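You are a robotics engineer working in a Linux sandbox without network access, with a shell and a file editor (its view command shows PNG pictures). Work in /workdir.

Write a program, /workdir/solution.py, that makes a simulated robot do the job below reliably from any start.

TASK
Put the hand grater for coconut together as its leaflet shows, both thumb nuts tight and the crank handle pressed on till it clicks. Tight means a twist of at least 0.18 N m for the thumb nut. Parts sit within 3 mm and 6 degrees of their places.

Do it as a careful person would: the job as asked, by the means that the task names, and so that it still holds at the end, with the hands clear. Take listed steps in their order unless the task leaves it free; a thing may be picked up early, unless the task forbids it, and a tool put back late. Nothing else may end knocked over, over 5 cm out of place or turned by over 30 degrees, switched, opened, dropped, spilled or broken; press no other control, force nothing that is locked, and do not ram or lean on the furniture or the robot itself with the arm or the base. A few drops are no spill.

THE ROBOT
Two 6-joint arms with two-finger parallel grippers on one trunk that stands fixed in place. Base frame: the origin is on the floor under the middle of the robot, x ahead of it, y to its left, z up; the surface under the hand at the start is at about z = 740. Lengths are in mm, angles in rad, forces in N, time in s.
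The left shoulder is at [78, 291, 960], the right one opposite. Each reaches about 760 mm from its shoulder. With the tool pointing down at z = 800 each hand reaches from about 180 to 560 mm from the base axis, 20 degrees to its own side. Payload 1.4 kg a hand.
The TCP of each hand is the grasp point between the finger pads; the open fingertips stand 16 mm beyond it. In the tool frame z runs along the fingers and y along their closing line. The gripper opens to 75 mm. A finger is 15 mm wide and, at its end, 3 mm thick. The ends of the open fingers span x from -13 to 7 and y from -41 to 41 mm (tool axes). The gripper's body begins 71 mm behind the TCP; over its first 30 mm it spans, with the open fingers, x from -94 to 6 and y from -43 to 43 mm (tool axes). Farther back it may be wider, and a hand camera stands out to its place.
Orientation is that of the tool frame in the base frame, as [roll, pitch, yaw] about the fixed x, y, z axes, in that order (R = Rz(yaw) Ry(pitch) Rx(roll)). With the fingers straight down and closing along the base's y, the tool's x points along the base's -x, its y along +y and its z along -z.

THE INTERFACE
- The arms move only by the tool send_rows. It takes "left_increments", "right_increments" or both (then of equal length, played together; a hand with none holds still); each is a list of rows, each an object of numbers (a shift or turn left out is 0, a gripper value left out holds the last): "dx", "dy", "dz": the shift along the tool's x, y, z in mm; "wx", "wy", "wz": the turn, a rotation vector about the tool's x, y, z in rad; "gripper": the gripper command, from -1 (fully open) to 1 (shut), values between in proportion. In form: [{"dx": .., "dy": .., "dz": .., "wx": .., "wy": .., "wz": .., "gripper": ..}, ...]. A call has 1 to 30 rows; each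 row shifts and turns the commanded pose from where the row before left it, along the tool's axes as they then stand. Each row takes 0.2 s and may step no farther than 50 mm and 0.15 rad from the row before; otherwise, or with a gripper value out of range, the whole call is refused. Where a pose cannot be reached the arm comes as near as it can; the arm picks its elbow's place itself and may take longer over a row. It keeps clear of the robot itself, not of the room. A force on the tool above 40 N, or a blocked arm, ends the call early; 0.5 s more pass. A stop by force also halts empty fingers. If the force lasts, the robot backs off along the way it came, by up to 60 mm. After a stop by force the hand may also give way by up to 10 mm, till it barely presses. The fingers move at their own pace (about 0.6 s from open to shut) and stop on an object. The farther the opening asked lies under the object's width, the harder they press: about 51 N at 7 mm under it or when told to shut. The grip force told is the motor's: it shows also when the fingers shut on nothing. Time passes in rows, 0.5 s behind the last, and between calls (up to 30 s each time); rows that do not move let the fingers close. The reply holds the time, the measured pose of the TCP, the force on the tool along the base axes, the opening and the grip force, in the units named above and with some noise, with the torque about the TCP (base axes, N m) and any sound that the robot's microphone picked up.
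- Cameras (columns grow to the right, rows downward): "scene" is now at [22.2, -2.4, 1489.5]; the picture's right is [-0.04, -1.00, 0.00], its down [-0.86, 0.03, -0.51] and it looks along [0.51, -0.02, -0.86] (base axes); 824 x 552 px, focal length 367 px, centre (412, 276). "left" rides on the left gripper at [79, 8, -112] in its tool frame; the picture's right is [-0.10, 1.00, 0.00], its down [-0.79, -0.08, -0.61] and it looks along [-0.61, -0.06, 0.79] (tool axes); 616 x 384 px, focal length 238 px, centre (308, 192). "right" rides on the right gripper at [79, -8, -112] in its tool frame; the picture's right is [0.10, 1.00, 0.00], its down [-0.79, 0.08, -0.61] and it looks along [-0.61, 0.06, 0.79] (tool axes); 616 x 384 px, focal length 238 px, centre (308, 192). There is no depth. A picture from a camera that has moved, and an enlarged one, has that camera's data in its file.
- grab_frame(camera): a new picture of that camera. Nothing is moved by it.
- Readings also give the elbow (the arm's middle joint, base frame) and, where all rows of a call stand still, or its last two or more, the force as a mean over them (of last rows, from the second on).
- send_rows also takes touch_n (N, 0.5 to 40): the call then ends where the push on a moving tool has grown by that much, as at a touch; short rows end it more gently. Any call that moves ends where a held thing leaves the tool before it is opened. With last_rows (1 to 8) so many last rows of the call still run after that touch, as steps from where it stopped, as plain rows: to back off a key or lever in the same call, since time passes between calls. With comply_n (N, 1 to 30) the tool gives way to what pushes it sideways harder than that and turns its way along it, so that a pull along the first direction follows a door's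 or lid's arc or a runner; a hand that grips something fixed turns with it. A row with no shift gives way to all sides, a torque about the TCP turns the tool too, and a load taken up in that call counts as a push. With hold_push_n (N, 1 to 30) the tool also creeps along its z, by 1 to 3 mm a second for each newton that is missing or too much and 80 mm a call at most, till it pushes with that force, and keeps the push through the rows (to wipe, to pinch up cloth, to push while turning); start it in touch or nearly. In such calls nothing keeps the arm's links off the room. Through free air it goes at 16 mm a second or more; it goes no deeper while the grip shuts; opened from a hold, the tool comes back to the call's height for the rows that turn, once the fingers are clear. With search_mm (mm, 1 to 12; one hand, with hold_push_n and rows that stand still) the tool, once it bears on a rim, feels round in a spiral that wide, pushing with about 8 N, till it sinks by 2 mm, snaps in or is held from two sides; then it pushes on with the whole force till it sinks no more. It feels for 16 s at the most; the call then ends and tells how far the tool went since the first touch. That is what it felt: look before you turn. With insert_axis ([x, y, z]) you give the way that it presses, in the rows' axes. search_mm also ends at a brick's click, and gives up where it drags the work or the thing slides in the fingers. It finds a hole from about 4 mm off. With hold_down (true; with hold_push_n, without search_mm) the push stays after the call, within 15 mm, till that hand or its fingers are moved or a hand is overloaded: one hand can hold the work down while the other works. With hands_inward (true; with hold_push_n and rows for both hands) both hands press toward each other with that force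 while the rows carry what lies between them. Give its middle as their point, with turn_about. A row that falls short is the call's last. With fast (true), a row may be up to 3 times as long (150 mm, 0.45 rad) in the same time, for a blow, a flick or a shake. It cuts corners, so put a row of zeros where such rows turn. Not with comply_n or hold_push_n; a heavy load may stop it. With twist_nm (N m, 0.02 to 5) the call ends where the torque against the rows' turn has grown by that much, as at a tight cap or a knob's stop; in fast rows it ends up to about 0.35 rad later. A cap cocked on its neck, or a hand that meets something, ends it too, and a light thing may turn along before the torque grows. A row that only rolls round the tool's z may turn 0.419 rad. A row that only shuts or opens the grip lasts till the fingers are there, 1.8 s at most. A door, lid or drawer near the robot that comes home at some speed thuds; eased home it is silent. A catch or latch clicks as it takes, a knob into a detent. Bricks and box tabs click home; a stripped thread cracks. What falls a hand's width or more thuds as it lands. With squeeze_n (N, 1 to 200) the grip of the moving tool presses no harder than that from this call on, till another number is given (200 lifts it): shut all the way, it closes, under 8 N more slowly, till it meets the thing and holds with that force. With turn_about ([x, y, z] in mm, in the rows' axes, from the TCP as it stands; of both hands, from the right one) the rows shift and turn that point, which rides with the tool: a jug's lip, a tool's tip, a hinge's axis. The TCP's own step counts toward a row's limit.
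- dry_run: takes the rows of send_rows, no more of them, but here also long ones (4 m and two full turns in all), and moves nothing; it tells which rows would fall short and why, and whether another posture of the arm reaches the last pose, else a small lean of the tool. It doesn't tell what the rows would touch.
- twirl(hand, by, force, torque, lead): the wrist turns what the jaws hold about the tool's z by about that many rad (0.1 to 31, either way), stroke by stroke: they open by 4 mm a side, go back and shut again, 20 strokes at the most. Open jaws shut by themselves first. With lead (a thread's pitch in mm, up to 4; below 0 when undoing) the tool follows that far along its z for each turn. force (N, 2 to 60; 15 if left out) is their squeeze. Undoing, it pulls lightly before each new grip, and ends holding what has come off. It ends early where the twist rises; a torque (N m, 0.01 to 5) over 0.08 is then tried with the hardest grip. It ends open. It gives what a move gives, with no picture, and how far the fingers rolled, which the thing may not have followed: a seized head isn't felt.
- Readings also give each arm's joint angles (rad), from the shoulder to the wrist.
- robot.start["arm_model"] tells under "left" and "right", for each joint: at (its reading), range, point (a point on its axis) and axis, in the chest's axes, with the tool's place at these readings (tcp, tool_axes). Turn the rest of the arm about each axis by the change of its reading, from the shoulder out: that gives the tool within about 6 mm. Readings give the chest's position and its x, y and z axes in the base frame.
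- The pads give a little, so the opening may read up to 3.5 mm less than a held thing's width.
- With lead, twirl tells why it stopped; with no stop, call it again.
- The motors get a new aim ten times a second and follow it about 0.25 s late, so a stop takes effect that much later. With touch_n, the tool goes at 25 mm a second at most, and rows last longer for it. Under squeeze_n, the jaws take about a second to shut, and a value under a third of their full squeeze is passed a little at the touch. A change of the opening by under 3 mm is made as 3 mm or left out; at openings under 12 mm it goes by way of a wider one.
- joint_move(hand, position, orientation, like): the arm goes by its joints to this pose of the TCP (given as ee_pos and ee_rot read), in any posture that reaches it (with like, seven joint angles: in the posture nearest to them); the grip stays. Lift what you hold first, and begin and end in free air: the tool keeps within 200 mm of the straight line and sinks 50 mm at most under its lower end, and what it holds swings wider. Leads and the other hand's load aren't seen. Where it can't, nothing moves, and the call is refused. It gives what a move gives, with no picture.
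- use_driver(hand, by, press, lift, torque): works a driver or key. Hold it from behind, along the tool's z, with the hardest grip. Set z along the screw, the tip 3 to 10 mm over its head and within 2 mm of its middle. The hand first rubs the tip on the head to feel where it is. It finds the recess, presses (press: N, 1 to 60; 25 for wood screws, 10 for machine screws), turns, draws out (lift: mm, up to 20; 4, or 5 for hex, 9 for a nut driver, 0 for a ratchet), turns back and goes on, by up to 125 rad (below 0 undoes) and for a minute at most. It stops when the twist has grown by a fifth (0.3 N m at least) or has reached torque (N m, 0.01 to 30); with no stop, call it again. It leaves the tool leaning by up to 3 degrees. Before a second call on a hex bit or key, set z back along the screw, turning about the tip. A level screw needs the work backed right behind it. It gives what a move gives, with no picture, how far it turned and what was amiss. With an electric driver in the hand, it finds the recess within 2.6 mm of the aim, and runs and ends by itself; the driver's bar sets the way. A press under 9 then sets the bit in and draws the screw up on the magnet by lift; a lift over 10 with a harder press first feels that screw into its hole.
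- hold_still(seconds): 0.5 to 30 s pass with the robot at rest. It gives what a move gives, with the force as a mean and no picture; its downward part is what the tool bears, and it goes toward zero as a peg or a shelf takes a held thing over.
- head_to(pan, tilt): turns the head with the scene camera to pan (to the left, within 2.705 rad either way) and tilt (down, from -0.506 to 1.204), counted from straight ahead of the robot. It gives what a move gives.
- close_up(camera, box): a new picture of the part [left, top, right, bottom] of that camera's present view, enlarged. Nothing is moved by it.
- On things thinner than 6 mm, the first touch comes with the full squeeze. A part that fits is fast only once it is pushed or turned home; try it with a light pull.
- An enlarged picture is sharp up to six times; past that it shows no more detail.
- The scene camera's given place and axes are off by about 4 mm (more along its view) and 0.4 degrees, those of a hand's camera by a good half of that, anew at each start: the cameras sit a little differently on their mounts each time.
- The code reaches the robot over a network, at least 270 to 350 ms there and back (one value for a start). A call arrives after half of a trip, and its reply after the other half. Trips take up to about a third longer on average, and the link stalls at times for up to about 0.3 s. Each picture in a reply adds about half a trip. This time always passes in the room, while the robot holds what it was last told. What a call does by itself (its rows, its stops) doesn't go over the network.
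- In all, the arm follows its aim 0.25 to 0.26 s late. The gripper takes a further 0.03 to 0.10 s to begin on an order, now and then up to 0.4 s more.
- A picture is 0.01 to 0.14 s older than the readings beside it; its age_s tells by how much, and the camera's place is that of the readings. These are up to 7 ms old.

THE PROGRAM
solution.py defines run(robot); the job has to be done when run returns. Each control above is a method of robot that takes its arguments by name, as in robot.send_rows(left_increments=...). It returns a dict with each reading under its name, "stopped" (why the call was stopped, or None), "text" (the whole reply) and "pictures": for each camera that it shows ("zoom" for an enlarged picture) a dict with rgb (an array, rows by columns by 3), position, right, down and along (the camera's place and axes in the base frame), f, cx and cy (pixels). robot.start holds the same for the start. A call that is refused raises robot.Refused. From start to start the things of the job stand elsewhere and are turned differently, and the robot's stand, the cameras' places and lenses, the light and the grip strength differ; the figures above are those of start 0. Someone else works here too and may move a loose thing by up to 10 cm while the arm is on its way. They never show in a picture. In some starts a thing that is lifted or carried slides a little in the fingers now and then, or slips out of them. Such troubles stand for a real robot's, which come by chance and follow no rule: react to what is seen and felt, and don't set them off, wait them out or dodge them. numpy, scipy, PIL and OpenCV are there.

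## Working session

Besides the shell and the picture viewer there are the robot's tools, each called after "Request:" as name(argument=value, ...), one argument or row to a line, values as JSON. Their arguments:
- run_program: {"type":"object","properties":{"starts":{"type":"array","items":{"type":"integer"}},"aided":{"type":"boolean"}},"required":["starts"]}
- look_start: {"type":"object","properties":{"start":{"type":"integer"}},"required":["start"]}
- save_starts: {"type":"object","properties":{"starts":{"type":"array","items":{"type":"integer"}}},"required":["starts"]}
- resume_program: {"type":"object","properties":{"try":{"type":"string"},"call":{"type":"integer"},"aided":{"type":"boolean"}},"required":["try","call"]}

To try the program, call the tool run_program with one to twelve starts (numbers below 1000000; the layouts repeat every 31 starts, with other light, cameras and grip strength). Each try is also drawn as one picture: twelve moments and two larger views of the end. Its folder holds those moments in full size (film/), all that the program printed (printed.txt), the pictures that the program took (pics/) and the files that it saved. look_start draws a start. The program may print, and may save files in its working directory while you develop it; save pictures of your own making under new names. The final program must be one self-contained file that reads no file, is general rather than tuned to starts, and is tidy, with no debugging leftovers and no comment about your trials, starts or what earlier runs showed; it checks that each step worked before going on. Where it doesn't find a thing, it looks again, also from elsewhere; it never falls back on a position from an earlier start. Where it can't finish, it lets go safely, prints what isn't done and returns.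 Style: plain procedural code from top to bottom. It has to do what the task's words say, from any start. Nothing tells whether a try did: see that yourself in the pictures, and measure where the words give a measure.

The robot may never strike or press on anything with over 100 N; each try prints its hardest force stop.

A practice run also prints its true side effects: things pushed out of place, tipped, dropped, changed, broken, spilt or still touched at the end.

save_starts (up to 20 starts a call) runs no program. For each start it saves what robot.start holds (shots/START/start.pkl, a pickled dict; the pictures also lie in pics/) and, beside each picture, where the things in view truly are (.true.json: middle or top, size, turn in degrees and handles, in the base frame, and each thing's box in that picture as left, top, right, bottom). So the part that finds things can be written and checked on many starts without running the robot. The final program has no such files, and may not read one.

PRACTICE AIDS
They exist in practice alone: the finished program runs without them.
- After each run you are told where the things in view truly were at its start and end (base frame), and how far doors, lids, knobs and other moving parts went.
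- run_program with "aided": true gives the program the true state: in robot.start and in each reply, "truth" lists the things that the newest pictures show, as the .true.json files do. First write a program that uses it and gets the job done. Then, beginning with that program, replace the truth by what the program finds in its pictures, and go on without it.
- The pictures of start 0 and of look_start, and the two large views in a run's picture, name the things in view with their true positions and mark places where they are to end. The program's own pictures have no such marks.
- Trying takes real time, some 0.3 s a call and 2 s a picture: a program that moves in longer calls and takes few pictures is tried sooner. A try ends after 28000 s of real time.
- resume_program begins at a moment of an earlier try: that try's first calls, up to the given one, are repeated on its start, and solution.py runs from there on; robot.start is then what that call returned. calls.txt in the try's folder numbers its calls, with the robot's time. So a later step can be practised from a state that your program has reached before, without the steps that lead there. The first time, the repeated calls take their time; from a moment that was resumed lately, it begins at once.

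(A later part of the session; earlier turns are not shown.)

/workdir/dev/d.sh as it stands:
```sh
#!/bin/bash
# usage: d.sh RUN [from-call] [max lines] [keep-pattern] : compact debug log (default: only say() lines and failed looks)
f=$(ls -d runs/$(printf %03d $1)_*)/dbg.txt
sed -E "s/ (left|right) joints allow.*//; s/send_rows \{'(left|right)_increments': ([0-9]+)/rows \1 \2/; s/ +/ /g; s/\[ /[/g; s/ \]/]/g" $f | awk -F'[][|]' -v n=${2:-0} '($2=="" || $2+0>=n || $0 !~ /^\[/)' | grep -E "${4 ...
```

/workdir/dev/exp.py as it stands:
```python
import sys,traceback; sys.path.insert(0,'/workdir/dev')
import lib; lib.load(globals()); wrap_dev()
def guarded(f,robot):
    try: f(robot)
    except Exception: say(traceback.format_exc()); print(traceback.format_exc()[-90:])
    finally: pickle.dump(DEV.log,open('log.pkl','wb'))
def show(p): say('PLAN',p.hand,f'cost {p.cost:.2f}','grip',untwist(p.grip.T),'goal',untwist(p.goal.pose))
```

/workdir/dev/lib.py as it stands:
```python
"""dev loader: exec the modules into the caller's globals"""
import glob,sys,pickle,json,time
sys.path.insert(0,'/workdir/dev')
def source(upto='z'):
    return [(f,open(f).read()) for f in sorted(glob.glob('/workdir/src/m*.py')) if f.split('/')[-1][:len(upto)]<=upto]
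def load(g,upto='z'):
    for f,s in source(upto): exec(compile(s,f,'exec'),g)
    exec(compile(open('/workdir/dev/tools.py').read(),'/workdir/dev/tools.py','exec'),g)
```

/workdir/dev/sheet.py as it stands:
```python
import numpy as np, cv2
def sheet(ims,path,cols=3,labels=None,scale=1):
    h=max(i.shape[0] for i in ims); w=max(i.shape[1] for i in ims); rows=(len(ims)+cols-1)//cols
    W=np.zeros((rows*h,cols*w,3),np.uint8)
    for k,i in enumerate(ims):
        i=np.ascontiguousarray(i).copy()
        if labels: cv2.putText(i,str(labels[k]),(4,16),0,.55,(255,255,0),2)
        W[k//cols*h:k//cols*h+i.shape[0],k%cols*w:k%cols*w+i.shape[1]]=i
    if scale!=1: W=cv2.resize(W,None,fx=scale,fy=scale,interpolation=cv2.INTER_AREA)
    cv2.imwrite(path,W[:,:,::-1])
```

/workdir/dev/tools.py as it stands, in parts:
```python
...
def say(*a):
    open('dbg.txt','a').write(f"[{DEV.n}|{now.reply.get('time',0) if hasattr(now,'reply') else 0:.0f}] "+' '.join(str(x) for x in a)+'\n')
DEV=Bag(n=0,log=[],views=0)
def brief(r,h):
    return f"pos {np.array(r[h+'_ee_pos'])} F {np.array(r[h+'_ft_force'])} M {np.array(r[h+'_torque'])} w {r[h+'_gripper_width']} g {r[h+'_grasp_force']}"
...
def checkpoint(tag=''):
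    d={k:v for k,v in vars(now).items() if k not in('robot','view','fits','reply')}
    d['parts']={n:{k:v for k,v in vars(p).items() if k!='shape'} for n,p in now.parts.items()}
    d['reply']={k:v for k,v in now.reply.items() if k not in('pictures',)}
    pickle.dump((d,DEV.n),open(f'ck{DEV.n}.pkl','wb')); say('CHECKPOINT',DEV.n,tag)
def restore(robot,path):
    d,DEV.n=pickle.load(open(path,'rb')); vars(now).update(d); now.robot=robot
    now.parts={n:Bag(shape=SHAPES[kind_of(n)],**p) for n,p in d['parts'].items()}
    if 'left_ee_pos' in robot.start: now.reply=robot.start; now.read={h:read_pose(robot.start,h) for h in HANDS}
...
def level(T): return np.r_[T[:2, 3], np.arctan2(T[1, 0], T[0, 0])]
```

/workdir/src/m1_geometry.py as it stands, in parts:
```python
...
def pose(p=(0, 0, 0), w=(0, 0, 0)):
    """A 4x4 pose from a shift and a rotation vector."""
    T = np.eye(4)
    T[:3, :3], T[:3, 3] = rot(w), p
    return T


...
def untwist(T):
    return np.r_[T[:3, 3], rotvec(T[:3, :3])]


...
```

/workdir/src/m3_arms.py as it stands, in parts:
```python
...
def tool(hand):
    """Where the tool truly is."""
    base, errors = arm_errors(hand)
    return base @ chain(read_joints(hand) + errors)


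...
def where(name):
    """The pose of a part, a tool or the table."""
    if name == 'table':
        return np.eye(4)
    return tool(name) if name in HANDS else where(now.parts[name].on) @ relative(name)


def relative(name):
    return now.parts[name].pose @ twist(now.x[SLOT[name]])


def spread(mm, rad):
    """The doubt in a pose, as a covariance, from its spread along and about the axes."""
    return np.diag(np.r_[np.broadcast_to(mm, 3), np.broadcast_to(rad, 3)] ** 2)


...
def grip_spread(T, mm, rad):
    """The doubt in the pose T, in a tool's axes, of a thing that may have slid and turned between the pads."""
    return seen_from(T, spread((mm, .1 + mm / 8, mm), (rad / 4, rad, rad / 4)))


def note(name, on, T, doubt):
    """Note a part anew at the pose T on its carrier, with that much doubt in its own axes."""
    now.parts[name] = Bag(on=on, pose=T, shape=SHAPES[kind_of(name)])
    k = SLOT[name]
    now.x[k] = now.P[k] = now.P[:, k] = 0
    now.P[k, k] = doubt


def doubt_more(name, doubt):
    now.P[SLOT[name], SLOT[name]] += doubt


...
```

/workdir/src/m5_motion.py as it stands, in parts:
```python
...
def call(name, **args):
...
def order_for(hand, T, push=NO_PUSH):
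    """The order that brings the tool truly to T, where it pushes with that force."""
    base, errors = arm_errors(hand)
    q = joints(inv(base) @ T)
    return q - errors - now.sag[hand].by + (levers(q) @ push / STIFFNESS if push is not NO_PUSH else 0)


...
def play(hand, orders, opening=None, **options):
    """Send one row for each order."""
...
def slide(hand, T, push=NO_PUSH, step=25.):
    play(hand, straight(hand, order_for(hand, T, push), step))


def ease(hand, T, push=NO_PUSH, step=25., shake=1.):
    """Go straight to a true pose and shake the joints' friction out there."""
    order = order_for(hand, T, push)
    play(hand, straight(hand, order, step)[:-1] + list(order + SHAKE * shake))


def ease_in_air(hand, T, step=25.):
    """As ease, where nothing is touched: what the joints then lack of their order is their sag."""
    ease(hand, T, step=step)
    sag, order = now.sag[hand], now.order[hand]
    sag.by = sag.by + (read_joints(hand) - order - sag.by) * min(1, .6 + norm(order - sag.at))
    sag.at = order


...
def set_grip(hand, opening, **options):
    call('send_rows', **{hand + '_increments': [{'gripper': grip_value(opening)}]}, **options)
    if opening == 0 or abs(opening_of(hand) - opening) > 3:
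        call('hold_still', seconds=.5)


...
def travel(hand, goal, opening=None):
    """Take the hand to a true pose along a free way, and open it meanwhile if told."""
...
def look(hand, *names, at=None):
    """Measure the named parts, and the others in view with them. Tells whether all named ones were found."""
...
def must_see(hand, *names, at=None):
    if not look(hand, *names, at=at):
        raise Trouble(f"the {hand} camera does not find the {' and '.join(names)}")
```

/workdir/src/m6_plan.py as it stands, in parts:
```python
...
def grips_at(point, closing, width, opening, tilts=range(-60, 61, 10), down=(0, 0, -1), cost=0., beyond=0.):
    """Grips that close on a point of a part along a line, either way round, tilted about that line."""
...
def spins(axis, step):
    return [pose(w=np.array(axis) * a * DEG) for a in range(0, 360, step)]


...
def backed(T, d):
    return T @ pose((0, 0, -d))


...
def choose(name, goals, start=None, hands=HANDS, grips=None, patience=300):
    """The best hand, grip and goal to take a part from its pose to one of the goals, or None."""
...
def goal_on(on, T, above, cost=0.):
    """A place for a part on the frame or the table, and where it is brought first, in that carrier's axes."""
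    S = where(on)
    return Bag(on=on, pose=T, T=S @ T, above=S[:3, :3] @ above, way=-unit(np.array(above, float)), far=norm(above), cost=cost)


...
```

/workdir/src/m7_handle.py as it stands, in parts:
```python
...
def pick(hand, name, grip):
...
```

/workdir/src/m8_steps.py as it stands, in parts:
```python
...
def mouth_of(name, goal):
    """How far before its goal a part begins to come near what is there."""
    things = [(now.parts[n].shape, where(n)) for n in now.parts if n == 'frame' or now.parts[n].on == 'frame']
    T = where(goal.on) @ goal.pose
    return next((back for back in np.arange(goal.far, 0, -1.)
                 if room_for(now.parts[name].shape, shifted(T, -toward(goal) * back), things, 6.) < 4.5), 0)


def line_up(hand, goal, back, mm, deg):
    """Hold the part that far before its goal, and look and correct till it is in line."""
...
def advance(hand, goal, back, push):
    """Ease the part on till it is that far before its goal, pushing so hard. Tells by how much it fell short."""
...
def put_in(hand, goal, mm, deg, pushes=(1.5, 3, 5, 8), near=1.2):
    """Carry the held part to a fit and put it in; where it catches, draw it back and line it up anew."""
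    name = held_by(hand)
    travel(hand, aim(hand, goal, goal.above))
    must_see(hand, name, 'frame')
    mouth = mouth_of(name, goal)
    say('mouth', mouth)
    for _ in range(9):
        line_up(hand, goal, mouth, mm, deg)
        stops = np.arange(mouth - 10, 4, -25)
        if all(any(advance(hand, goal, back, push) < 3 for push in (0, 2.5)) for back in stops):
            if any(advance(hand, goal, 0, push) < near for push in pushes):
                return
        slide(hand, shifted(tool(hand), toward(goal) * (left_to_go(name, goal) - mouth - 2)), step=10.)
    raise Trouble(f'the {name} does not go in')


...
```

```bash
cd /workdir; dev/d.sh 21 0 40
```

```text
[249|390] PLAN left cost 1.68 grip [-1.29 0. 34.47 0. 2.27 0.] goal [0. 0. 128. 0. 0. 3.14]
[260|415] in hand [-0.18 -0.32 0.56 -0. 0. -0.01]
[260|415] CHECKPOINT 260 hopper held
[262|420] mouth 19.0
[264|423] line up [1.46 1.17 12.48] [0.3 -0.67 0.26]
[266|426] line up [1.3 1.08 11.26] [0.41 -0.53 0.23]
[268|429] line up [1.68 3.55 20.66] [0.6 -0.4 -0.24]
[270|432] line up [2.2 0.82 20.09] [-0.05 0.02 0.24]
[272|435] line up [0.22 0.16 19.53] [0.24 0.02 0.04]
[274|438] advance 9.0 0 [0.08 0.09 5.51] [0.59 -0.23 0.35]
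[276|441] advance 0 1.5 [0.8 -0.58 0.33] [0.17 -0.12 0.08]
[280|446] hopper [1.19 -0.93 128.65 -0.94 -0.44 179.01]
[280|446] TRUTH frame [530.0, -22.0, 812.0] 92.0 | pan [0. 0. 36.] y0 t0 | block [-59.07 -0.94 104.] y-179 t0 | block [61.03 -0.13 104.] y1 t0 | roller [-14.03 -0.51 100.] y-269 t90 | hopper [-0.03 -1. 153.] y-180 t0
[280|446] CHECKPOINT 280 hopper in
[280|446] ok [245, 250, 255, 260, 265, 270, 275, 280, 285, 290, 295, 300, 305, 310, 315, 320, 325, 330, 335]
[280|446] PLAN right cost 0.88 grip [1.17 4.35 24.95 2.13 1.64 -0.67] goal [60. 55. 144. 0. 0. 1.05]
[290|467] in hand [-0.62 0.05 0.12 -0. 0.03 0.]
[290|467] CHECKPOINT 290 nut held
```

```bash
cd /workdir; python - <<'E'
s=open('src/m8_steps.py').read()
s=s.replace('''    travel(hand, aim(hand, goal, goal.above))
    must_see(hand, name, 'frame')
    mouth =''','''    travel(hand, aim(hand, goal, goal.above))
    ease_in_air(hand, aim(hand, goal, goal.above))
    must_see(hand, name, 'frame')
    mouth =''')
open('src/m8_steps.py','w').write(s)
E
cat > solution.py <<'E'
exec(open('/workdir/dev/exp.py').read())
def nut_truth():
    for e in DEV.log[::-1]:
        for t in e['reply'].get('truth') or []:
            if t['name']=='thumb nut' and t['centre'][2]>850: return t['centre'],t['yaw'],t['tilt'],{k:v for k,v in t.items() if k not in('name','centre','yaw','tilt','size','foot_top_z')}
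def main(robot):
    restore(robot,'/workdir/runs/021_start0/ck290.pkl'); n='nut 1'; h='right'
    G=inv(relative(n))
    def goal(a,z): return goal_on('frame',pose((60,55,z),(0,0,a*DEG)),UP*30)
    g=goal(325,144); travel(h,aim(h,g,g.above)); ease_in_air(h,aim(h,g,g.above)); must_see(h,n,'frame')
    line_up(h,g,5,.7,1.); checkpoint('over stud')
    for push in (1,3):
        advance(h,g,-5,push); say('truth',nut_truth())
    checkpoint('on stud')
    z=rel(n)[2]; G=inv(relative(n))
    def at(a): return where('frame')@goal(a,z).pose@G
    for k in range(3):
        play(h,[order_for(h,at(a),-UP*3) for a in np.arange(320,254,-5)]+[order_for(h,at(255),-UP*3)]); look(h,n,'frame'); say('turned',rel(n),nut_truth(),brief(now.reply,h))
        note(n,'frame',goal(0,rel(n)[2]).pose,spread((1,1,1.5),(.02,.02,.01)))
        ease(h,at(255),shake=.5); set_grip(h,42); look(h,n,'frame'); say('open',rel(n),nut_truth()); z=rel(n)[2]
        play(h,[order_for(h,at(a)) for a in np.arange(260,326,5)]); ease_in_air(h,at(325)); look(h,n,'frame'); say('back',rel(n),nut_truth(),err(h,at(325)))
        checkpoint('back')
        set_grip(h,0,squeeze_n=20); say('shut',brief(now.reply,h)); T=inv(tool(h))@where(n); note(n,h,T,grip_spread(T,1,.02))
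def run(robot): guarded(main,robot)
E
```

```text
(no output)
```

Request:
resume_program(
  try="021_start0",
  call=290,
  aided=true,
)

```text
start 0: the program ran to its end; ended at 540 s after 39 calls; force stops 0; side effects: grater nut0 is still touched; picture: runs/022_start0/film.png
truly, at the start (base frame, mm): grater frame middle [530.0, -22.0, 812.0], turned 92.0 degrees; catch pan middle [368.0, 225.0, 758.0], turned -90.0 degrees; bearing block middle [275.0, 215.0, 762.0], turned -5.0 degrees; bearing block middle [325.0, 140.0, 762.0], turned 84.0 degrees; pinned roller middle [394.0, 20.0, 763.0], turned -180.0 degrees; feed hopper middle [523.0, 172.0, 765.0], turned -88.0 degrees; wooden pusher middle [318.0, -29.0, 781.0], turned 83.0 degrees; crank handle middle [378.0, -194.0, 753.0], turned 6.0 degrees; thumb nut middle [497.0, -184.0, 754.0], turned -178.0 degrees; thumb nut middle [604.0, -231.0, 754.0], turned -161.0 degrees; flour box middle [363.0, -460.0, 760.0], turned 0.0 degrees; coconut milk brick middle [343.0, -370.0, 758.0], turned 2.0 degrees; brown carton left bottom flap middle [343.0, -615.0, 749.0], turned to 0.0 degrees (shut 90.0, open 0.0); pandan paste box middle [438.0, -365.0, 757.0], turned -87.0 degrees; brown carton front bottom flap middle [339.0, -650.0, 742.0], turned to 0.0 degrees (shut 90.0, open 0.0); brown carton left wall middle [433.0, -615.0, 749.0], turned to 2.0 degrees (shut 90.0, open 0.0)
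truly, at the end (base frame, mm): grater frame middle [530.0, -22.0, 812.0], turned 92.0 degrees; catch pan middle [530.0, -22.0, 776.0], turned 92.0 degrees; pinned roller middle [531.0, -36.0, 840.0], turned -177.0 degrees; feed hopper middle [530.0, -21.0, 893.0], turned -88.0 degrees; wooden pusher middle [318.0, -29.0, 781.0], turned 83.0 degrees; crank handle middle [378.0, -194.0, 753.0], turned 6.0 degrees; thumb nut middle [473.0, 36.0, 890.0], turned -47.0 degrees; grater leaflet middle [755.0, -37.0, 873.0], turned -87.0 degrees; label feeder middle [579.0, -360.0, 777.0], turned -90.0 degrees; coconut milk brick middle [343.0, -370.0, 758.0], turned 2.0 degrees
truly, parts that move: brown carton left bottom flap turns from 90 (shut) to 0 (open) degrees: 0 at the start, 0 to 0 on the way, 0 at the end; brown carton front bottom flap turns from 90 (shut) to 0 (open) degrees: 0 at the start, 0 to 0 on the way, 0 at the end; brown carton left wall turns from 90 (shut) to 0 (open) degrees: 2 at the start, 2 to 2 on the way, 2 at the end; brown carton left top flap turns from 90 (shut) to 0 (open) degrees: 0 at the start, 0 to 0 on the way, 0 at the end
```

```bash
cd /workdir; dev/d.sh 22 0 40
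```

```text
[295|478] line up [0.25 0.44 6.14] [-0.1 -0.18 0.12]
[295|478] CHECKPOINT 295 over stud
[297|481] advance -5 1 [-0.75 0.07 -2.8] [-0.2 0.18 -0.26]
[297|481] truth ([472.0, 35.0, 895.0], 163.0, 2, {})
[299|484] advance -5 3 [0.29 -0.8 -7.28] [0.44 0.62 -0.28]
[299|484] truth ([473.0, 36.0, 891.0], 163.0, 0, {})
[299|484] CHECKPOINT 299 on stud
[301|488] turned [59.06 52.73 136.25 -0.18 -0.19 -104.62] ([473.0, 36.0, 891.0], 93.0, 0, {}) pos [465.8 41.1 901.9] F [-0.9 -1.6 1.1] M [-0.01 -0.11 0.01] w 25.6 g 50.7
[304|493] open [59.71 54.96 136.94 1.51 -0.35 -0.04] ([473.0, 36.0, 891.0], 93.0, 0, {})
[307|499] back [59.67 54.95 136.78 1.6 0.11 -0.02] ([473.0, 36.0, 891.0], 93.0, 0, {}) [-1.45 2.55 1.24 0.02 0.02 -0.11]
[307|499] CHECKPOINT 307 back
[309|503] shut pos [471.2 36.5 903.5] F [-1. -0.6 0.4] M [0.01 -0.05 -0.02] w 26.6 g 17.9
[311|507] turned [59.1 53.91 136.18 1.39 -1.81 -69.18] ([473.0, 36.0, 891.0], 24.0, 0, {}) pos [466.4 40.9 903.7] F [-0.8 -0.9 1.9] M [-0.17 0.06 -0.01] w 26.6 g 17.6
[314|511] open [59.56 54.13 136.28 -0.48 -0.7 0.02] ([473.0, 36.0, 891.0], 23.0, 0, {})
[317|518] back [59.77 54.59 136.28 -0.47 -0.82 0.06] ([473.0, 36.0, 891.0], 23.0, 0, {}) [-1.72 2.15 0.33 -0.02 -0.33 -0.14]
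[317|518] CHECKPOINT 317 back
[319|522] shut pos [470.1 36. 901.8] F [1.7 -0.2 -0.1] M [0. 0.11 0.] w 26.6 g 18.4
[321|526] turned [58.71 53.79 135.96 -0.2 -1.29 -68.85] ([473.0, 36.0, 890.0], -46.0, 0, {}) pos [464.8 40.9 902.1] F [-1.6 -0.9 1.7] M [0.04 -0.12 0.] w 26.6 g 17.6
[324|530] open [59.54 54.2 136.1 -0.45 -0.04 -0.03] ([473.0, 36.0, 890.0], -47.0, 0, {})
[327|536] back [59.72 54.58 136.14 -0.41 0.07 -0.05] ([473.0, 36.0, 890.0], -47.0, 0, {}) [-1.61 1.45 0.3 0.08 0.31 0.02]
[327|536] CHECKPOINT 327 back
[329|540] shut pos [470.4 35.5 901.4] F [-0.9 -0.5 0.3] M [0.01 -0.04 -0.01] w 26.2 g 18.3
```

```bash
cd /workdir
cat > solution.py <<'E'
exec(open('/workdir/dev/exp.py').read())
def nut_truth():
    for e in DEV.log[::-1]:
        for t in e['reply'].get('truth') or []:
            if t['name']=='thumb nut' and t['centre'][2]>850: return t['centre'][2],t['yaw']
def main(robot):
    restore(robot,'/workdir/runs/022_start0/ck327.pkl'); n='nut 1'; h='right'
    G=grips_at((0,0,22),(0,1,0),27,48,tilts=[-35],beyond=5)[0].T
    def at(a): return where('frame')@pose((60,55,rel(n)[2]),(0,0,a*DEG))@G
    tight=0
    for k in range(30):
        try: play(h,[now.order[h]]+[order_for(h,at(a),-UP*1.5) for a in np.linspace(325,255,10)[1:]],0,squeeze_n=20,twist_nm=.25); why=''
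        except Trouble as e: why=str(e); tight+=1
        r=now.reply; say('RES',k,'M',r[h+'_torque'],'yaw',round(level(inv(where('frame'))@tool(h)@inv(G))[2]/DEG%360),nut_truth(),why[22:],[l for l in r['text'].split('\n') if 'sound' in l or 'click' in l])
        a0=level(inv(where('frame'))@tool(h)@inv(G))[2]/DEG%360
        play(h,[now.order[h]]+[order_for(h,at(a)) for a in np.linspace(a0,325,10)[1:]],42)
        if k%4==3 or tight: doubt_more(n,spread((0,0,1),0)); look(h,n,'frame'); say('RES z',rel(n)[2],err(h,at(325))[:3])
        if tight==1 and why: checkpoint('first stop')
        if tight>2: break
    checkpoint('end')
def run(robot): guarded(main,robot)
E
```

```text
(no output)
```

Request:
resume_program(
  try="022_start0",
  call=327,
  aided=true,
)

```text
start 0: the program ran to its end; ended at 743 s after 69 calls; force stops 0; side effects: none; picture: runs/023_start0/film.png
truly, at the start (base frame, mm): grater frame middle [530.0, -22.0, 812.0], turned 92.0 degrees; catch pan middle [368.0, 225.0, 758.0], turned -90.0 degrees; bearing block middle [275.0, 215.0, 762.0], turned -5.0 degrees; bearing block middle [325.0, 140.0, 762.0], turned 84.0 degrees; pinned roller middle [394.0, 20.0, 763.0], turned -180.0 degrees; feed hopper middle [523.0, 172.0, 765.0], turned -88.0 degrees; wooden pusher middle [318.0, -29.0, 781.0], turned 83.0 degrees; crank handle middle [378.0, -194.0, 753.0], turned 6.0 degrees; thumb nut middle [497.0, -184.0, 754.0], turned -178.0 degrees; thumb nut middle [604.0, -231.0, 754.0], turned -161.0 degrees; flour box middle [363.0, -460.0, 760.0], turned 0.0 degrees; coconut milk brick middle [343.0, -370.0, 758.0], turned 2.0 degrees; brown carton left bottom flap middle [343.0, -615.0, 749.0], turned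 to 0.0 degrees (shut 90.0, open 0.0); pandan paste box middle [438.0, -365.0, 757.0], turned -87.0 degrees; brown carton front bottom flap middle [339.0, -650.0, 742.0], turned to 0.0 degrees (shut 90.0, open 0.0); brown carton left wall middle [433.0, -615.0, 749.0], turned to 2.0 degrees (shut 90.0, open 0.0)
truly, at the end (base frame, mm): grater frame middle [530.0, -22.0, 812.0], turned 92.0 degrees; catch pan middle [530.0, -22.0, 776.0], turned 92.0 degrees; pinned roller middle [531.0, -36.0, 840.0], turned -177.0 degrees; feed hopper middle [530.0, -21.0, 893.0], turned -88.0 degrees; wooden pusher middle [318.0, -29.0, 781.0], turned 83.0 degrees; crank handle middle [378.0, -194.0, 753.0], turned 6.0 degrees; thumb nut middle [473.0, 36.0, 885.0], turned 136.0 degrees; grater leaflet middle [755.0, -37.0, 873.0], turned -87.0 degrees; label feeder middle [579.0, -360.0, 777.0], turned -90.0 degrees
truly, parts that move: brown carton left bottom flap turns from 90 (shut) to 0 (open) degrees: 0 at the start, 0 to 0 on the way, 0 at the end; brown carton front bottom flap turns from 90 (shut) to 0 (open) degrees: 0 at the start, 0 to 0 on the way, 0 at the end; brown carton left wall turns from 90 (shut) to 0 (open) degrees: 2 at the start, 2 to 2 on the way, 2 at the end
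```

```bash
cd /workdir; dev/d.sh 23 0 45 "RES|CHECK|Err"
```

```text
[328|541] RES 0 M [0.04, -0.07, 0.05] yaw 255 (890.0, -117.0) []
[330|548] RES 1 M [-0.26, 0.03, 0.09] yaw 256 (890.0, 174.0) []
[332|554] RES 2 M [-0.12, 0.04, 0.08] yaw 255 (890.0, 105.0) []
[334|561] RES 3 M [0.05, -0.13, 0.03] yaw 255 (890.0, 35.0) []
[336|564] RES z 135.23534508533123 [-0.92 2.79 3.45]
[337|568] RES 4 M [0.0, -0.06, 0.05] yaw 256 (889.0, -34.0) []
[339|575] RES 5 M [0.04, -0.14, 0.07] yaw 255 (889.0, -104.0) []
[341|582] RES 6 M [-0.19, 0.14, 0.04] yaw 256 (889.0, -173.0) []
[343|588] RES 7 M [-0.03, 0.07, 0.04] yaw 255 (889.0, 118.0) []
[345|592] RES z 134.3444556857712 [0.86 1.17 2.86]
[346|596] RES 8 M [-0.22, 0.03, 0.04] yaw 256 (889.0, 49.0) []
[348|602] RES 9 M [0.01, 0.02, 0.04] yaw 255 (888.0, -21.0) []
[350|609] RES 10 M [-0.1, 0.06, 0.05] yaw 255 (888.0, -91.0) []
[352|616] RES 11 M [-0.07, -0.05, 0.0] yaw 255 (888.0, -160.0) []
[354|619] RES z 133.57948571435418 [2.21 3.66 4.23]
[355|624] RES 12 M [-0.16, 0.13, 0.05] yaw 255 (888.0, 130.0) []
[357|630] RES 13 M [-0.18, -0.07, 0.03] yaw 255 (888.0, 61.0) []
[359|637] RES 14 M [0.22, -0.08, 0.06] yaw 255 (887.0, -9.0) []
[361|644] RES 15 M [0.13, 0.09, 0.04] yaw 255 (887.0, -79.0) []
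[363|647] RES z 132.76355974109958 [2.12 3.81 3.31]
[364|652] RES 16 M [0.05, -0.15, 0.01] yaw 255 (887.0, -148.0) []
[366|658] RES 17 M [0.04, -0.07, 0.08] yaw 255 (887.0, 142.0) []
[368|665] RES 18 M [-0.03, 0.07, 0.0] yaw 255 (887.0, 72.0) []
[370|672] RES 19 M [0.09, -0.11, 0.07] yaw 255 (887.0, 3.0) []
[372|674] RES z 132.12384884658252 [3.01 4.01 2.81]
[373|679] RES 20 M [0.12, -0.09, 0.03] yaw 255 (886.0, -67.0) []
[375|685] RES 21 M [0.05, 0.0, 0.05] yaw 255 (886.0, -137.0) []
[377|692] RES 22 M [0.07, -0.17, 0.06] yaw 255 (886.0, 153.0) []
[379|699] RES 23 M [-0.02, -0.03, 0.01] yaw 255 (886.0, 83.0) []
[381|702] RES z 131.23876397122353 [2.98 4.32 2.37]
[382|706] RES 24 M [0.1, -0.08, 0.04] yaw 255 (886.0, 13.0) []
[384|713] RES 25 M [0.18, -0.12, 0.04] yaw 255 (885.0, -57.0) []
[386|720] RES 26 M [0.2, -0.02, 0.09] yaw 255 (885.0, -127.0) []
[388|726] RES 27 M [0.24, -0.11, 0.0] yaw 255 (885.0, 163.0) []
[390|729] RES z 130.4309632579484 [4.48 5.01 2.92]
[391|733] RES 28 M [0.13, 0.1, -0.09] yaw 302 (885.0, 140.0) stopped in row 5 (right hand): the torque grew by the amount asked; the commanded pose is now the measured one []
[393|736] RES z 130.21411257854652 [-4.01 1.14 3.12]
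[393|736] CHECKPOINT 393 first stop
[394|739] RES 29 M [0.11, 0.11, -0.2] yaw 322 (885.0, 136.0) stopped in row 4 (right hand): the torque grew by the amount asked; the commanded pose is now the measured one []
[396|742] RES z 130.17072377384602 [-3.81 0.7 3.42]
[396|742] CHECKPOINT 396 end
```

```bash
cd /workdir; ls runs/001_start0/pics runs/003_start0/pics runs/004_start0/pics | head -80 | tr '\n' ' '; ls tmp/*.png pics | tr '\n' ' '
```

```text
runs/001_start0/pics: 000_left.json 000_left.png 000_right.json 000_right.png 000_scene.json 000_scene.png 001_zoom.json 001_zoom.png 002_zoom.json 002_zoom.png 003_zoom.json 003_zoom.png 004_zoom.json 004_zoom.png 005_zoom.json 005_zoom.png 006_zoom.json 006_zoom.png 007_zoom.json 007_zoom.png 008_zoom.json 008_zoom.png 009_zoom.json 009_zoom.png 010_zoom.json 010_zoom.png 011_zoom.json 011_zoom.png  runs/003_start0/pics: 000_left.json 000_left.png 000_right.json 000_right.png 000_scene.json 000_scene.png 041_left.json 041_left.png 042_zoom.json 042_zoom.png 043_zoom.json 043_zoom.png  runs/004_start0/pics: 000_left.json 000_left.png 000_right.json 000_right.png 000_scene.json 000_scene.png 002_left.json 002_left.png 003_zoom.json 003_zoom.png 005_left.json 005_left.png 006_zoom.json 006_zoom.png 009_left.json 009_left.png 010_zoom.json 010_zoom.png 012_left.json 012_left.png 013_zoom.json 013_zoom.png 016_left.json 016_left.png 017_zoom.json 017_zoom.png 019_left.json 019_left.png 021_left.json 021_left.png 022_zoom.json 022_zoom.png 025_left.json 025_left.png 027_left.json tmp/a.png tmp/b.png tmp/ov0.png tmp/ov1.png tmp/ov2.png tmp/ov3.png  pics: 
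```

```bash
cd /workdir; python - <<'E'
import sys,cv2,glob; sys.path.insert(0,'dev')
from sheet import sheet
fs=sorted(glob.glob('runs/001_start0/pics/*zoom.png'))
sheet([cv2.imread(f)[...,::-1] for f in fs],'tmp/a.png',4,[f[-12:-9] for f in fs],scale=.42)
E
```

```text
(no output)
```

View /workdir/tmp/a.png

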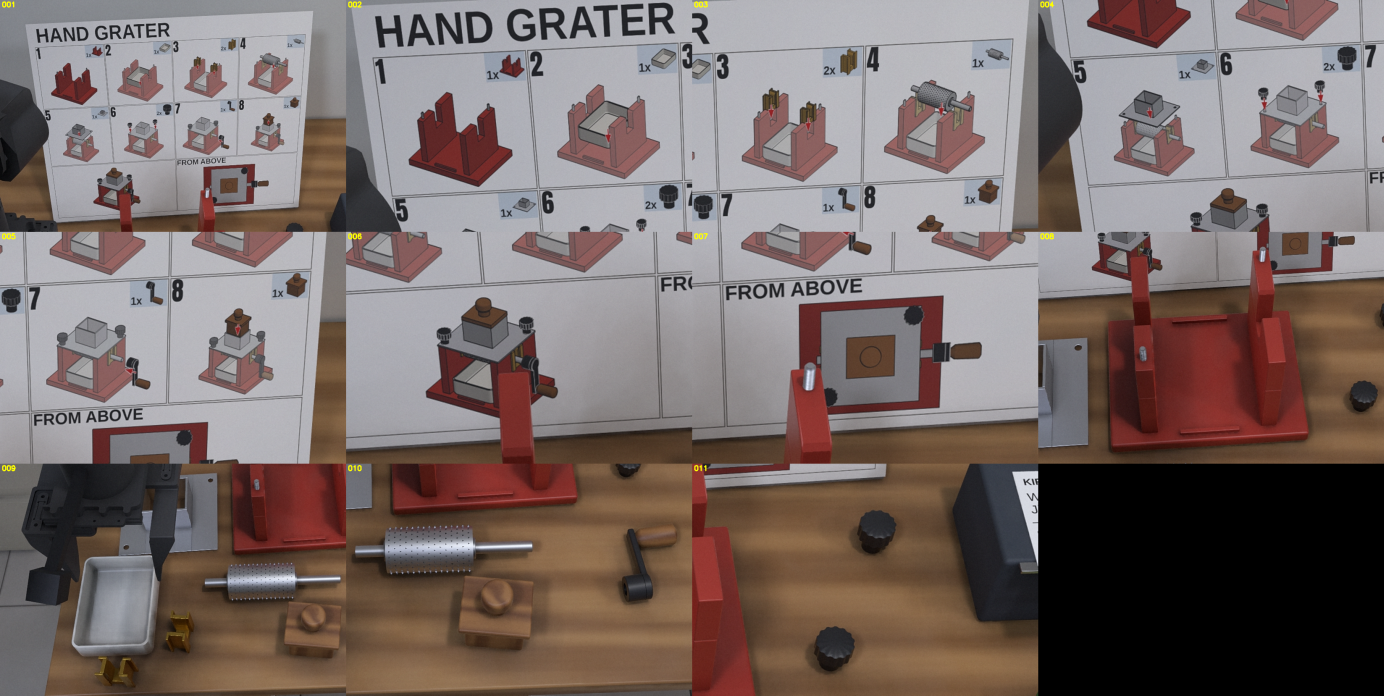

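```bash
cd /workdir; cat >> src/m8_steps.py <<'E'


def crank_goals():
    S = HALF_TURNS[int(relative('roller')[0, 0] < 0)]
    return [goal_on('frame', S @ pose((88, 0, 100)) @ turn, S[:3, :3] @ (40, 0, 0), (1 - turn[2, 2]) / 3) for turn in spins((1, 0, 0), 15)]
E
cat >> dev/tools.py <<'E'
def truth_of(name,zmin=800):
    for e in DEV.log[::-1]:
        th=e['reply'].get('truth') or []
        for t in th:
            if t['name']==name and t['centre'][2]>zmin: return t['centre'],t['yaw'],t['tilt']
def sounds(): return [l for l in now.reply['text'].split('\n') if not any(l.startswith(k) for k in ('left_','right_','time','chest','head','left joints','right joints'))]
E
cat > solution.py <<'E'
exec(open('/workdir/dev/exp.py').read())
def main(robot):
    restore(robot,'/workdir/runs/023_start0/ck396.pkl'); h='right'
    slide(h,backed(tool(h),40)); call('send_rows',right_increments=[{'dz':-1}],squeeze_n=200)
    n='crank'; p=choose(n,crank_goals()); show(p); h=p.hand; g=p.goal
    pick(h,n,p.grip); say('in hand',untwist(relative(n)@p.grip.T)); checkpoint('crank held')
    travel(h,aim(h,g,g.above)); ease_in_air(h,aim(h,g,g.above)); must_see(h,n,'frame'); say('mouth',mouth_of(n,g))
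    line_up(h,g,23,.7,1.); checkpoint('lined up')
    advance(h,g,13,0)
    for F in (0,3,6,9,12,15):
        advance(h,g,0,F); say('RES',F,truth_of('crank handle'),truth_of('grater frame'),now.reply[h+'_ft_force'],sounds()); checkpoint()
def run(robot): guarded(main,robot)
E
```

```text
(no output)
```

Request:
resume_program(
  try="023_start0",
  call=396,
  aided=true,
)

```text
start 0: the program ran to its end; ended at 805 s after 40 calls; force stops 0; side effects: grater crank is still touched; picture: runs/024_start0/film.png
truly, at the start (base frame, mm): grater frame middle [530.0, -22.0, 812.0], turned 92.0 degrees; catch pan middle [368.0, 225.0, 758.0], turned -90.0 degrees; bearing block middle [275.0, 215.0, 762.0], turned -5.0 degrees; bearing block middle [325.0, 140.0, 762.0], turned 84.0 degrees; pinned roller middle [394.0, 20.0, 763.0], turned -180.0 degrees; feed hopper middle [523.0, 172.0, 765.0], turned -88.0 degrees; wooden pusher middle [318.0, -29.0, 781.0], turned 83.0 degrees; crank handle middle [378.0, -194.0, 753.0], turned 6.0 degrees; thumb nut middle [497.0, -184.0, 754.0], turned -178.0 degrees; thumb nut middle [604.0, -231.0, 754.0], turned -161.0 degrees; flour box middle [363.0, -460.0, 760.0], turned 0.0 degrees; coconut milk brick middle [343.0, -370.0, 758.0], turned 2.0 degrees; brown carton left bottom flap middle [343.0, -615.0, 749.0], turned to 0.0 degrees (shut 90.0, open 0.0); pandan paste box middle [438.0, -365.0, 757.0], turned -87.0 degrees; brown carton front bottom flap middle [339.0, -650.0, 742.0], turned to 0.0 degrees (shut 90.0, open 0.0); brown carton left wall middle [433.0, -615.0, 749.0], turned to 2.0 degrees (shut 90.0, open 0.0)
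truly, at the end (base frame, mm): grater frame middle [530.0, -22.0, 812.0], turned 92.0 degrees; catch pan middle [530.0, -22.0, 776.0], turned 92.0 degrees; bearing block middle [533.0, -81.0, 844.0], turned -87.0 degrees; pinned roller middle [531.0, -34.0, 840.0], turned -177.0 degrees; feed hopper middle [530.0, -21.0, 893.0], turned -88.0 degrees; wooden pusher middle [318.0, -29.0, 781.0], turned 83.0 degrees; crank handle middle [562.0, -141.0, 846.0], turned 3.0 degrees; thumb nut middle [473.0, 36.0, 885.0], turned 136.0 degrees; thumb nut middle [604.0, -231.0, 754.0], turned -161.0 degrees; grater leaflet middle [755.0, -37.0, 873.0], turned -87.0 degrees; shipping label middle [553.0, -360.0, 815.0], turned -90.0 degrees; label feeder middle [579.0, -360.0, 777.0], turned -90.0 degrees; pandan paste box middle [438.0, -365.0, 757.0], turned -87.0 degrees; coconut milk brick middle [343.0, -370.0, 758.0], turned 2.0 degrees
truly, parts that move: brown carton left bottom flap turns from 90 (shut) to 0 (open) degrees: 0 at the start, 0 to 0 on the way, 0 at the end; brown carton front bottom flap turns from 90 (shut) to 0 (open) degrees: 0 at the start, 0 to 0 on the way, 0 at the end; brown carton left wall turns from 90 (shut) to 0 (open) degrees: 2 at the start, 2 to 2 on the way, 2 at the end
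```

```bash
cd /workdir; dev/d.sh 24 0 45
```

```text
[398|745] PLAN right cost 1.32 grip [21.7 6.55 -24.81 1.34 -1.34 1.12] goal [-88. 0. 100. 0. 2.49 1.91]
[407|759] in hand [-1. -0.1 -1.06 -0. 0.01 -0.01]
[407|759] CHECKPOINT 407 crank held
[410|764] mouth 21.0
[412|767] line up [-22.07 -0.27 -1.67] [-0.26 -0.27 -0.04]
[414|770] line up [-22.82 0.33 -1.46] [-0.03 0.07 -0.03]
[416|773] line up [-22.57 0.28 3.42] [-0.15 -0.15 -0.05]
[418|776] line up [-23.67 -1.38 2.54] [-0.27 0.13 -0.06]
[420|778] line up [-22.98 0.7 -3.2] [0.25 -0.01 -0.04]
[422|782] line up [-23.1 -0.78 -0.07] [-0.23 -0.08 0.09]
[422|782] CHECKPOINT 422 lined up
[424|785] advance 13 0 [-12.83 0.09 -0.73] [-0.55 -0.15 -0.07]
[426|788] advance 0 0 [-1.04 0.17 0.57] [0.51 -0.16 0.68]
[426|788] RES 0 ([562.0, -143.0, 847.0], 2.0, 90) ([530.0, -22.0, 812.0], 92.0, 0) [-0.8, -0.1, -0.6] []
[426|788] CHECKPOINT 426 
[428|791] advance 0 3 [0.29 0.84 0.29] [-0.06 -0.26 0.62]
[428|791] RES 3 ([561.0, -142.0, 847.0], 2.0, 90) ([530.0, -22.0, 812.0], 92.0, 0) [-0.4, -2.6, -0.5] []
[428|791] CHECKPOINT 428 
[430|795] advance 0 6 [0.41 0.46 0.16] [-0.01 -0.1 0.77]
[430|795] RES 6 ([562.0, -142.0, 847.0], 2.0, 90) ([530.0, -22.0, 812.0], 92.0, 0) [0.8, -5.1, 0.1] []
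[430|795] CHECKPOINT 430 
[432|798] advance 0 9 [0.63 0.14 -0.1] [-0.33 -0.3 0.96]
[432|798] RES 9 ([562.0, -142.0, 847.0], 2.0, 90) ([530.0, -22.0, 812.0], 92.0, 0) [1.4, -8.7, -1.1] []
[432|798] CHECKPOINT 432 
[434|801] advance 0 12 [0.72 0.11 -0.16] [-0.4 -0.51 1.07]
[434|801] RES 12 ([562.0, -142.0, 847.0], 2.0, 90) ([530.0, -22.0, 812.0], 92.0, 0) [1.9, -10.9, 0.2] []
[434|801] CHECKPOINT 434 
[436|805] advance 0 15 [0.76 0.02 -0.14] [-0.24 -0.55 1.17]
[436|805] RES 15 ([562.0, -141.0, 846.0], 3.0, 90) ([530.0, -22.0, 812.0], 92.0, 0) [1.6, -14.5, 1.1] []
[436|805] CHECKPOINT 436 
```

```bash
cd /workdir; wc -l src/*.py dev/*.py; cat solution.py
```

```text
   27 src/m0_head.py
  133 src/m1_geometry.py
   75 src/m2_parts.py
  199 src/m3_arms.py
  176 src/m4_vision.py
  227 src/m5_motion.py
  174 src/m6_plan.py
   68 src/m7_handle.py
  153 src/m8_steps.py
   32 dev/basic.py
   25 dev/dims.py
    7 dev/exp.py
   77 dev/fit0.py
  111 dev/geo0.py
    8 dev/lib.py
   23 dev/offline.py
   11 dev/ortho.py
   14 dev/ov1.py
    4 dev/ovs.py
   44 dev/par0.py
   10 dev/sheet.py
   94 dev/tools.py
 1692 total
exec(open('/workdir/dev/exp.py').read())
def main(robot):
    restore(robot,'/workdir/runs/023_start0/ck396.pkl'); h='right'
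    slide(h,backed(tool(h),40)); call('send_rows',right_increments=[{'dz':-1}],squeeze_n=200)
    n='crank'; p=choose(n,crank_goals()); show(p); h=p.hand; g=p.goal
    pick(h,n,p.grip); say('in hand',untwist(relative(n)@p.grip.T)); checkpoint('crank held')
    travel(h,aim(h,g,g.above)); ease_in_air(h,aim(h,g,g.above)); must_see(h,n,'frame'); say('mouth',mouth_of(n,g))
    line_up(h,g,23,.7,1.); checkpoint('lined up')
    advance(h,g,13,0)
    for F in (0,3,6,9,12,15):
        advance(h,g,0,F); say('RES',F,truth_of('crank handle'),truth_of('grater frame'),now.reply[h+'_ft_force'],sounds()); checkpoint()
def run(robot): guarded(main,robot)
```

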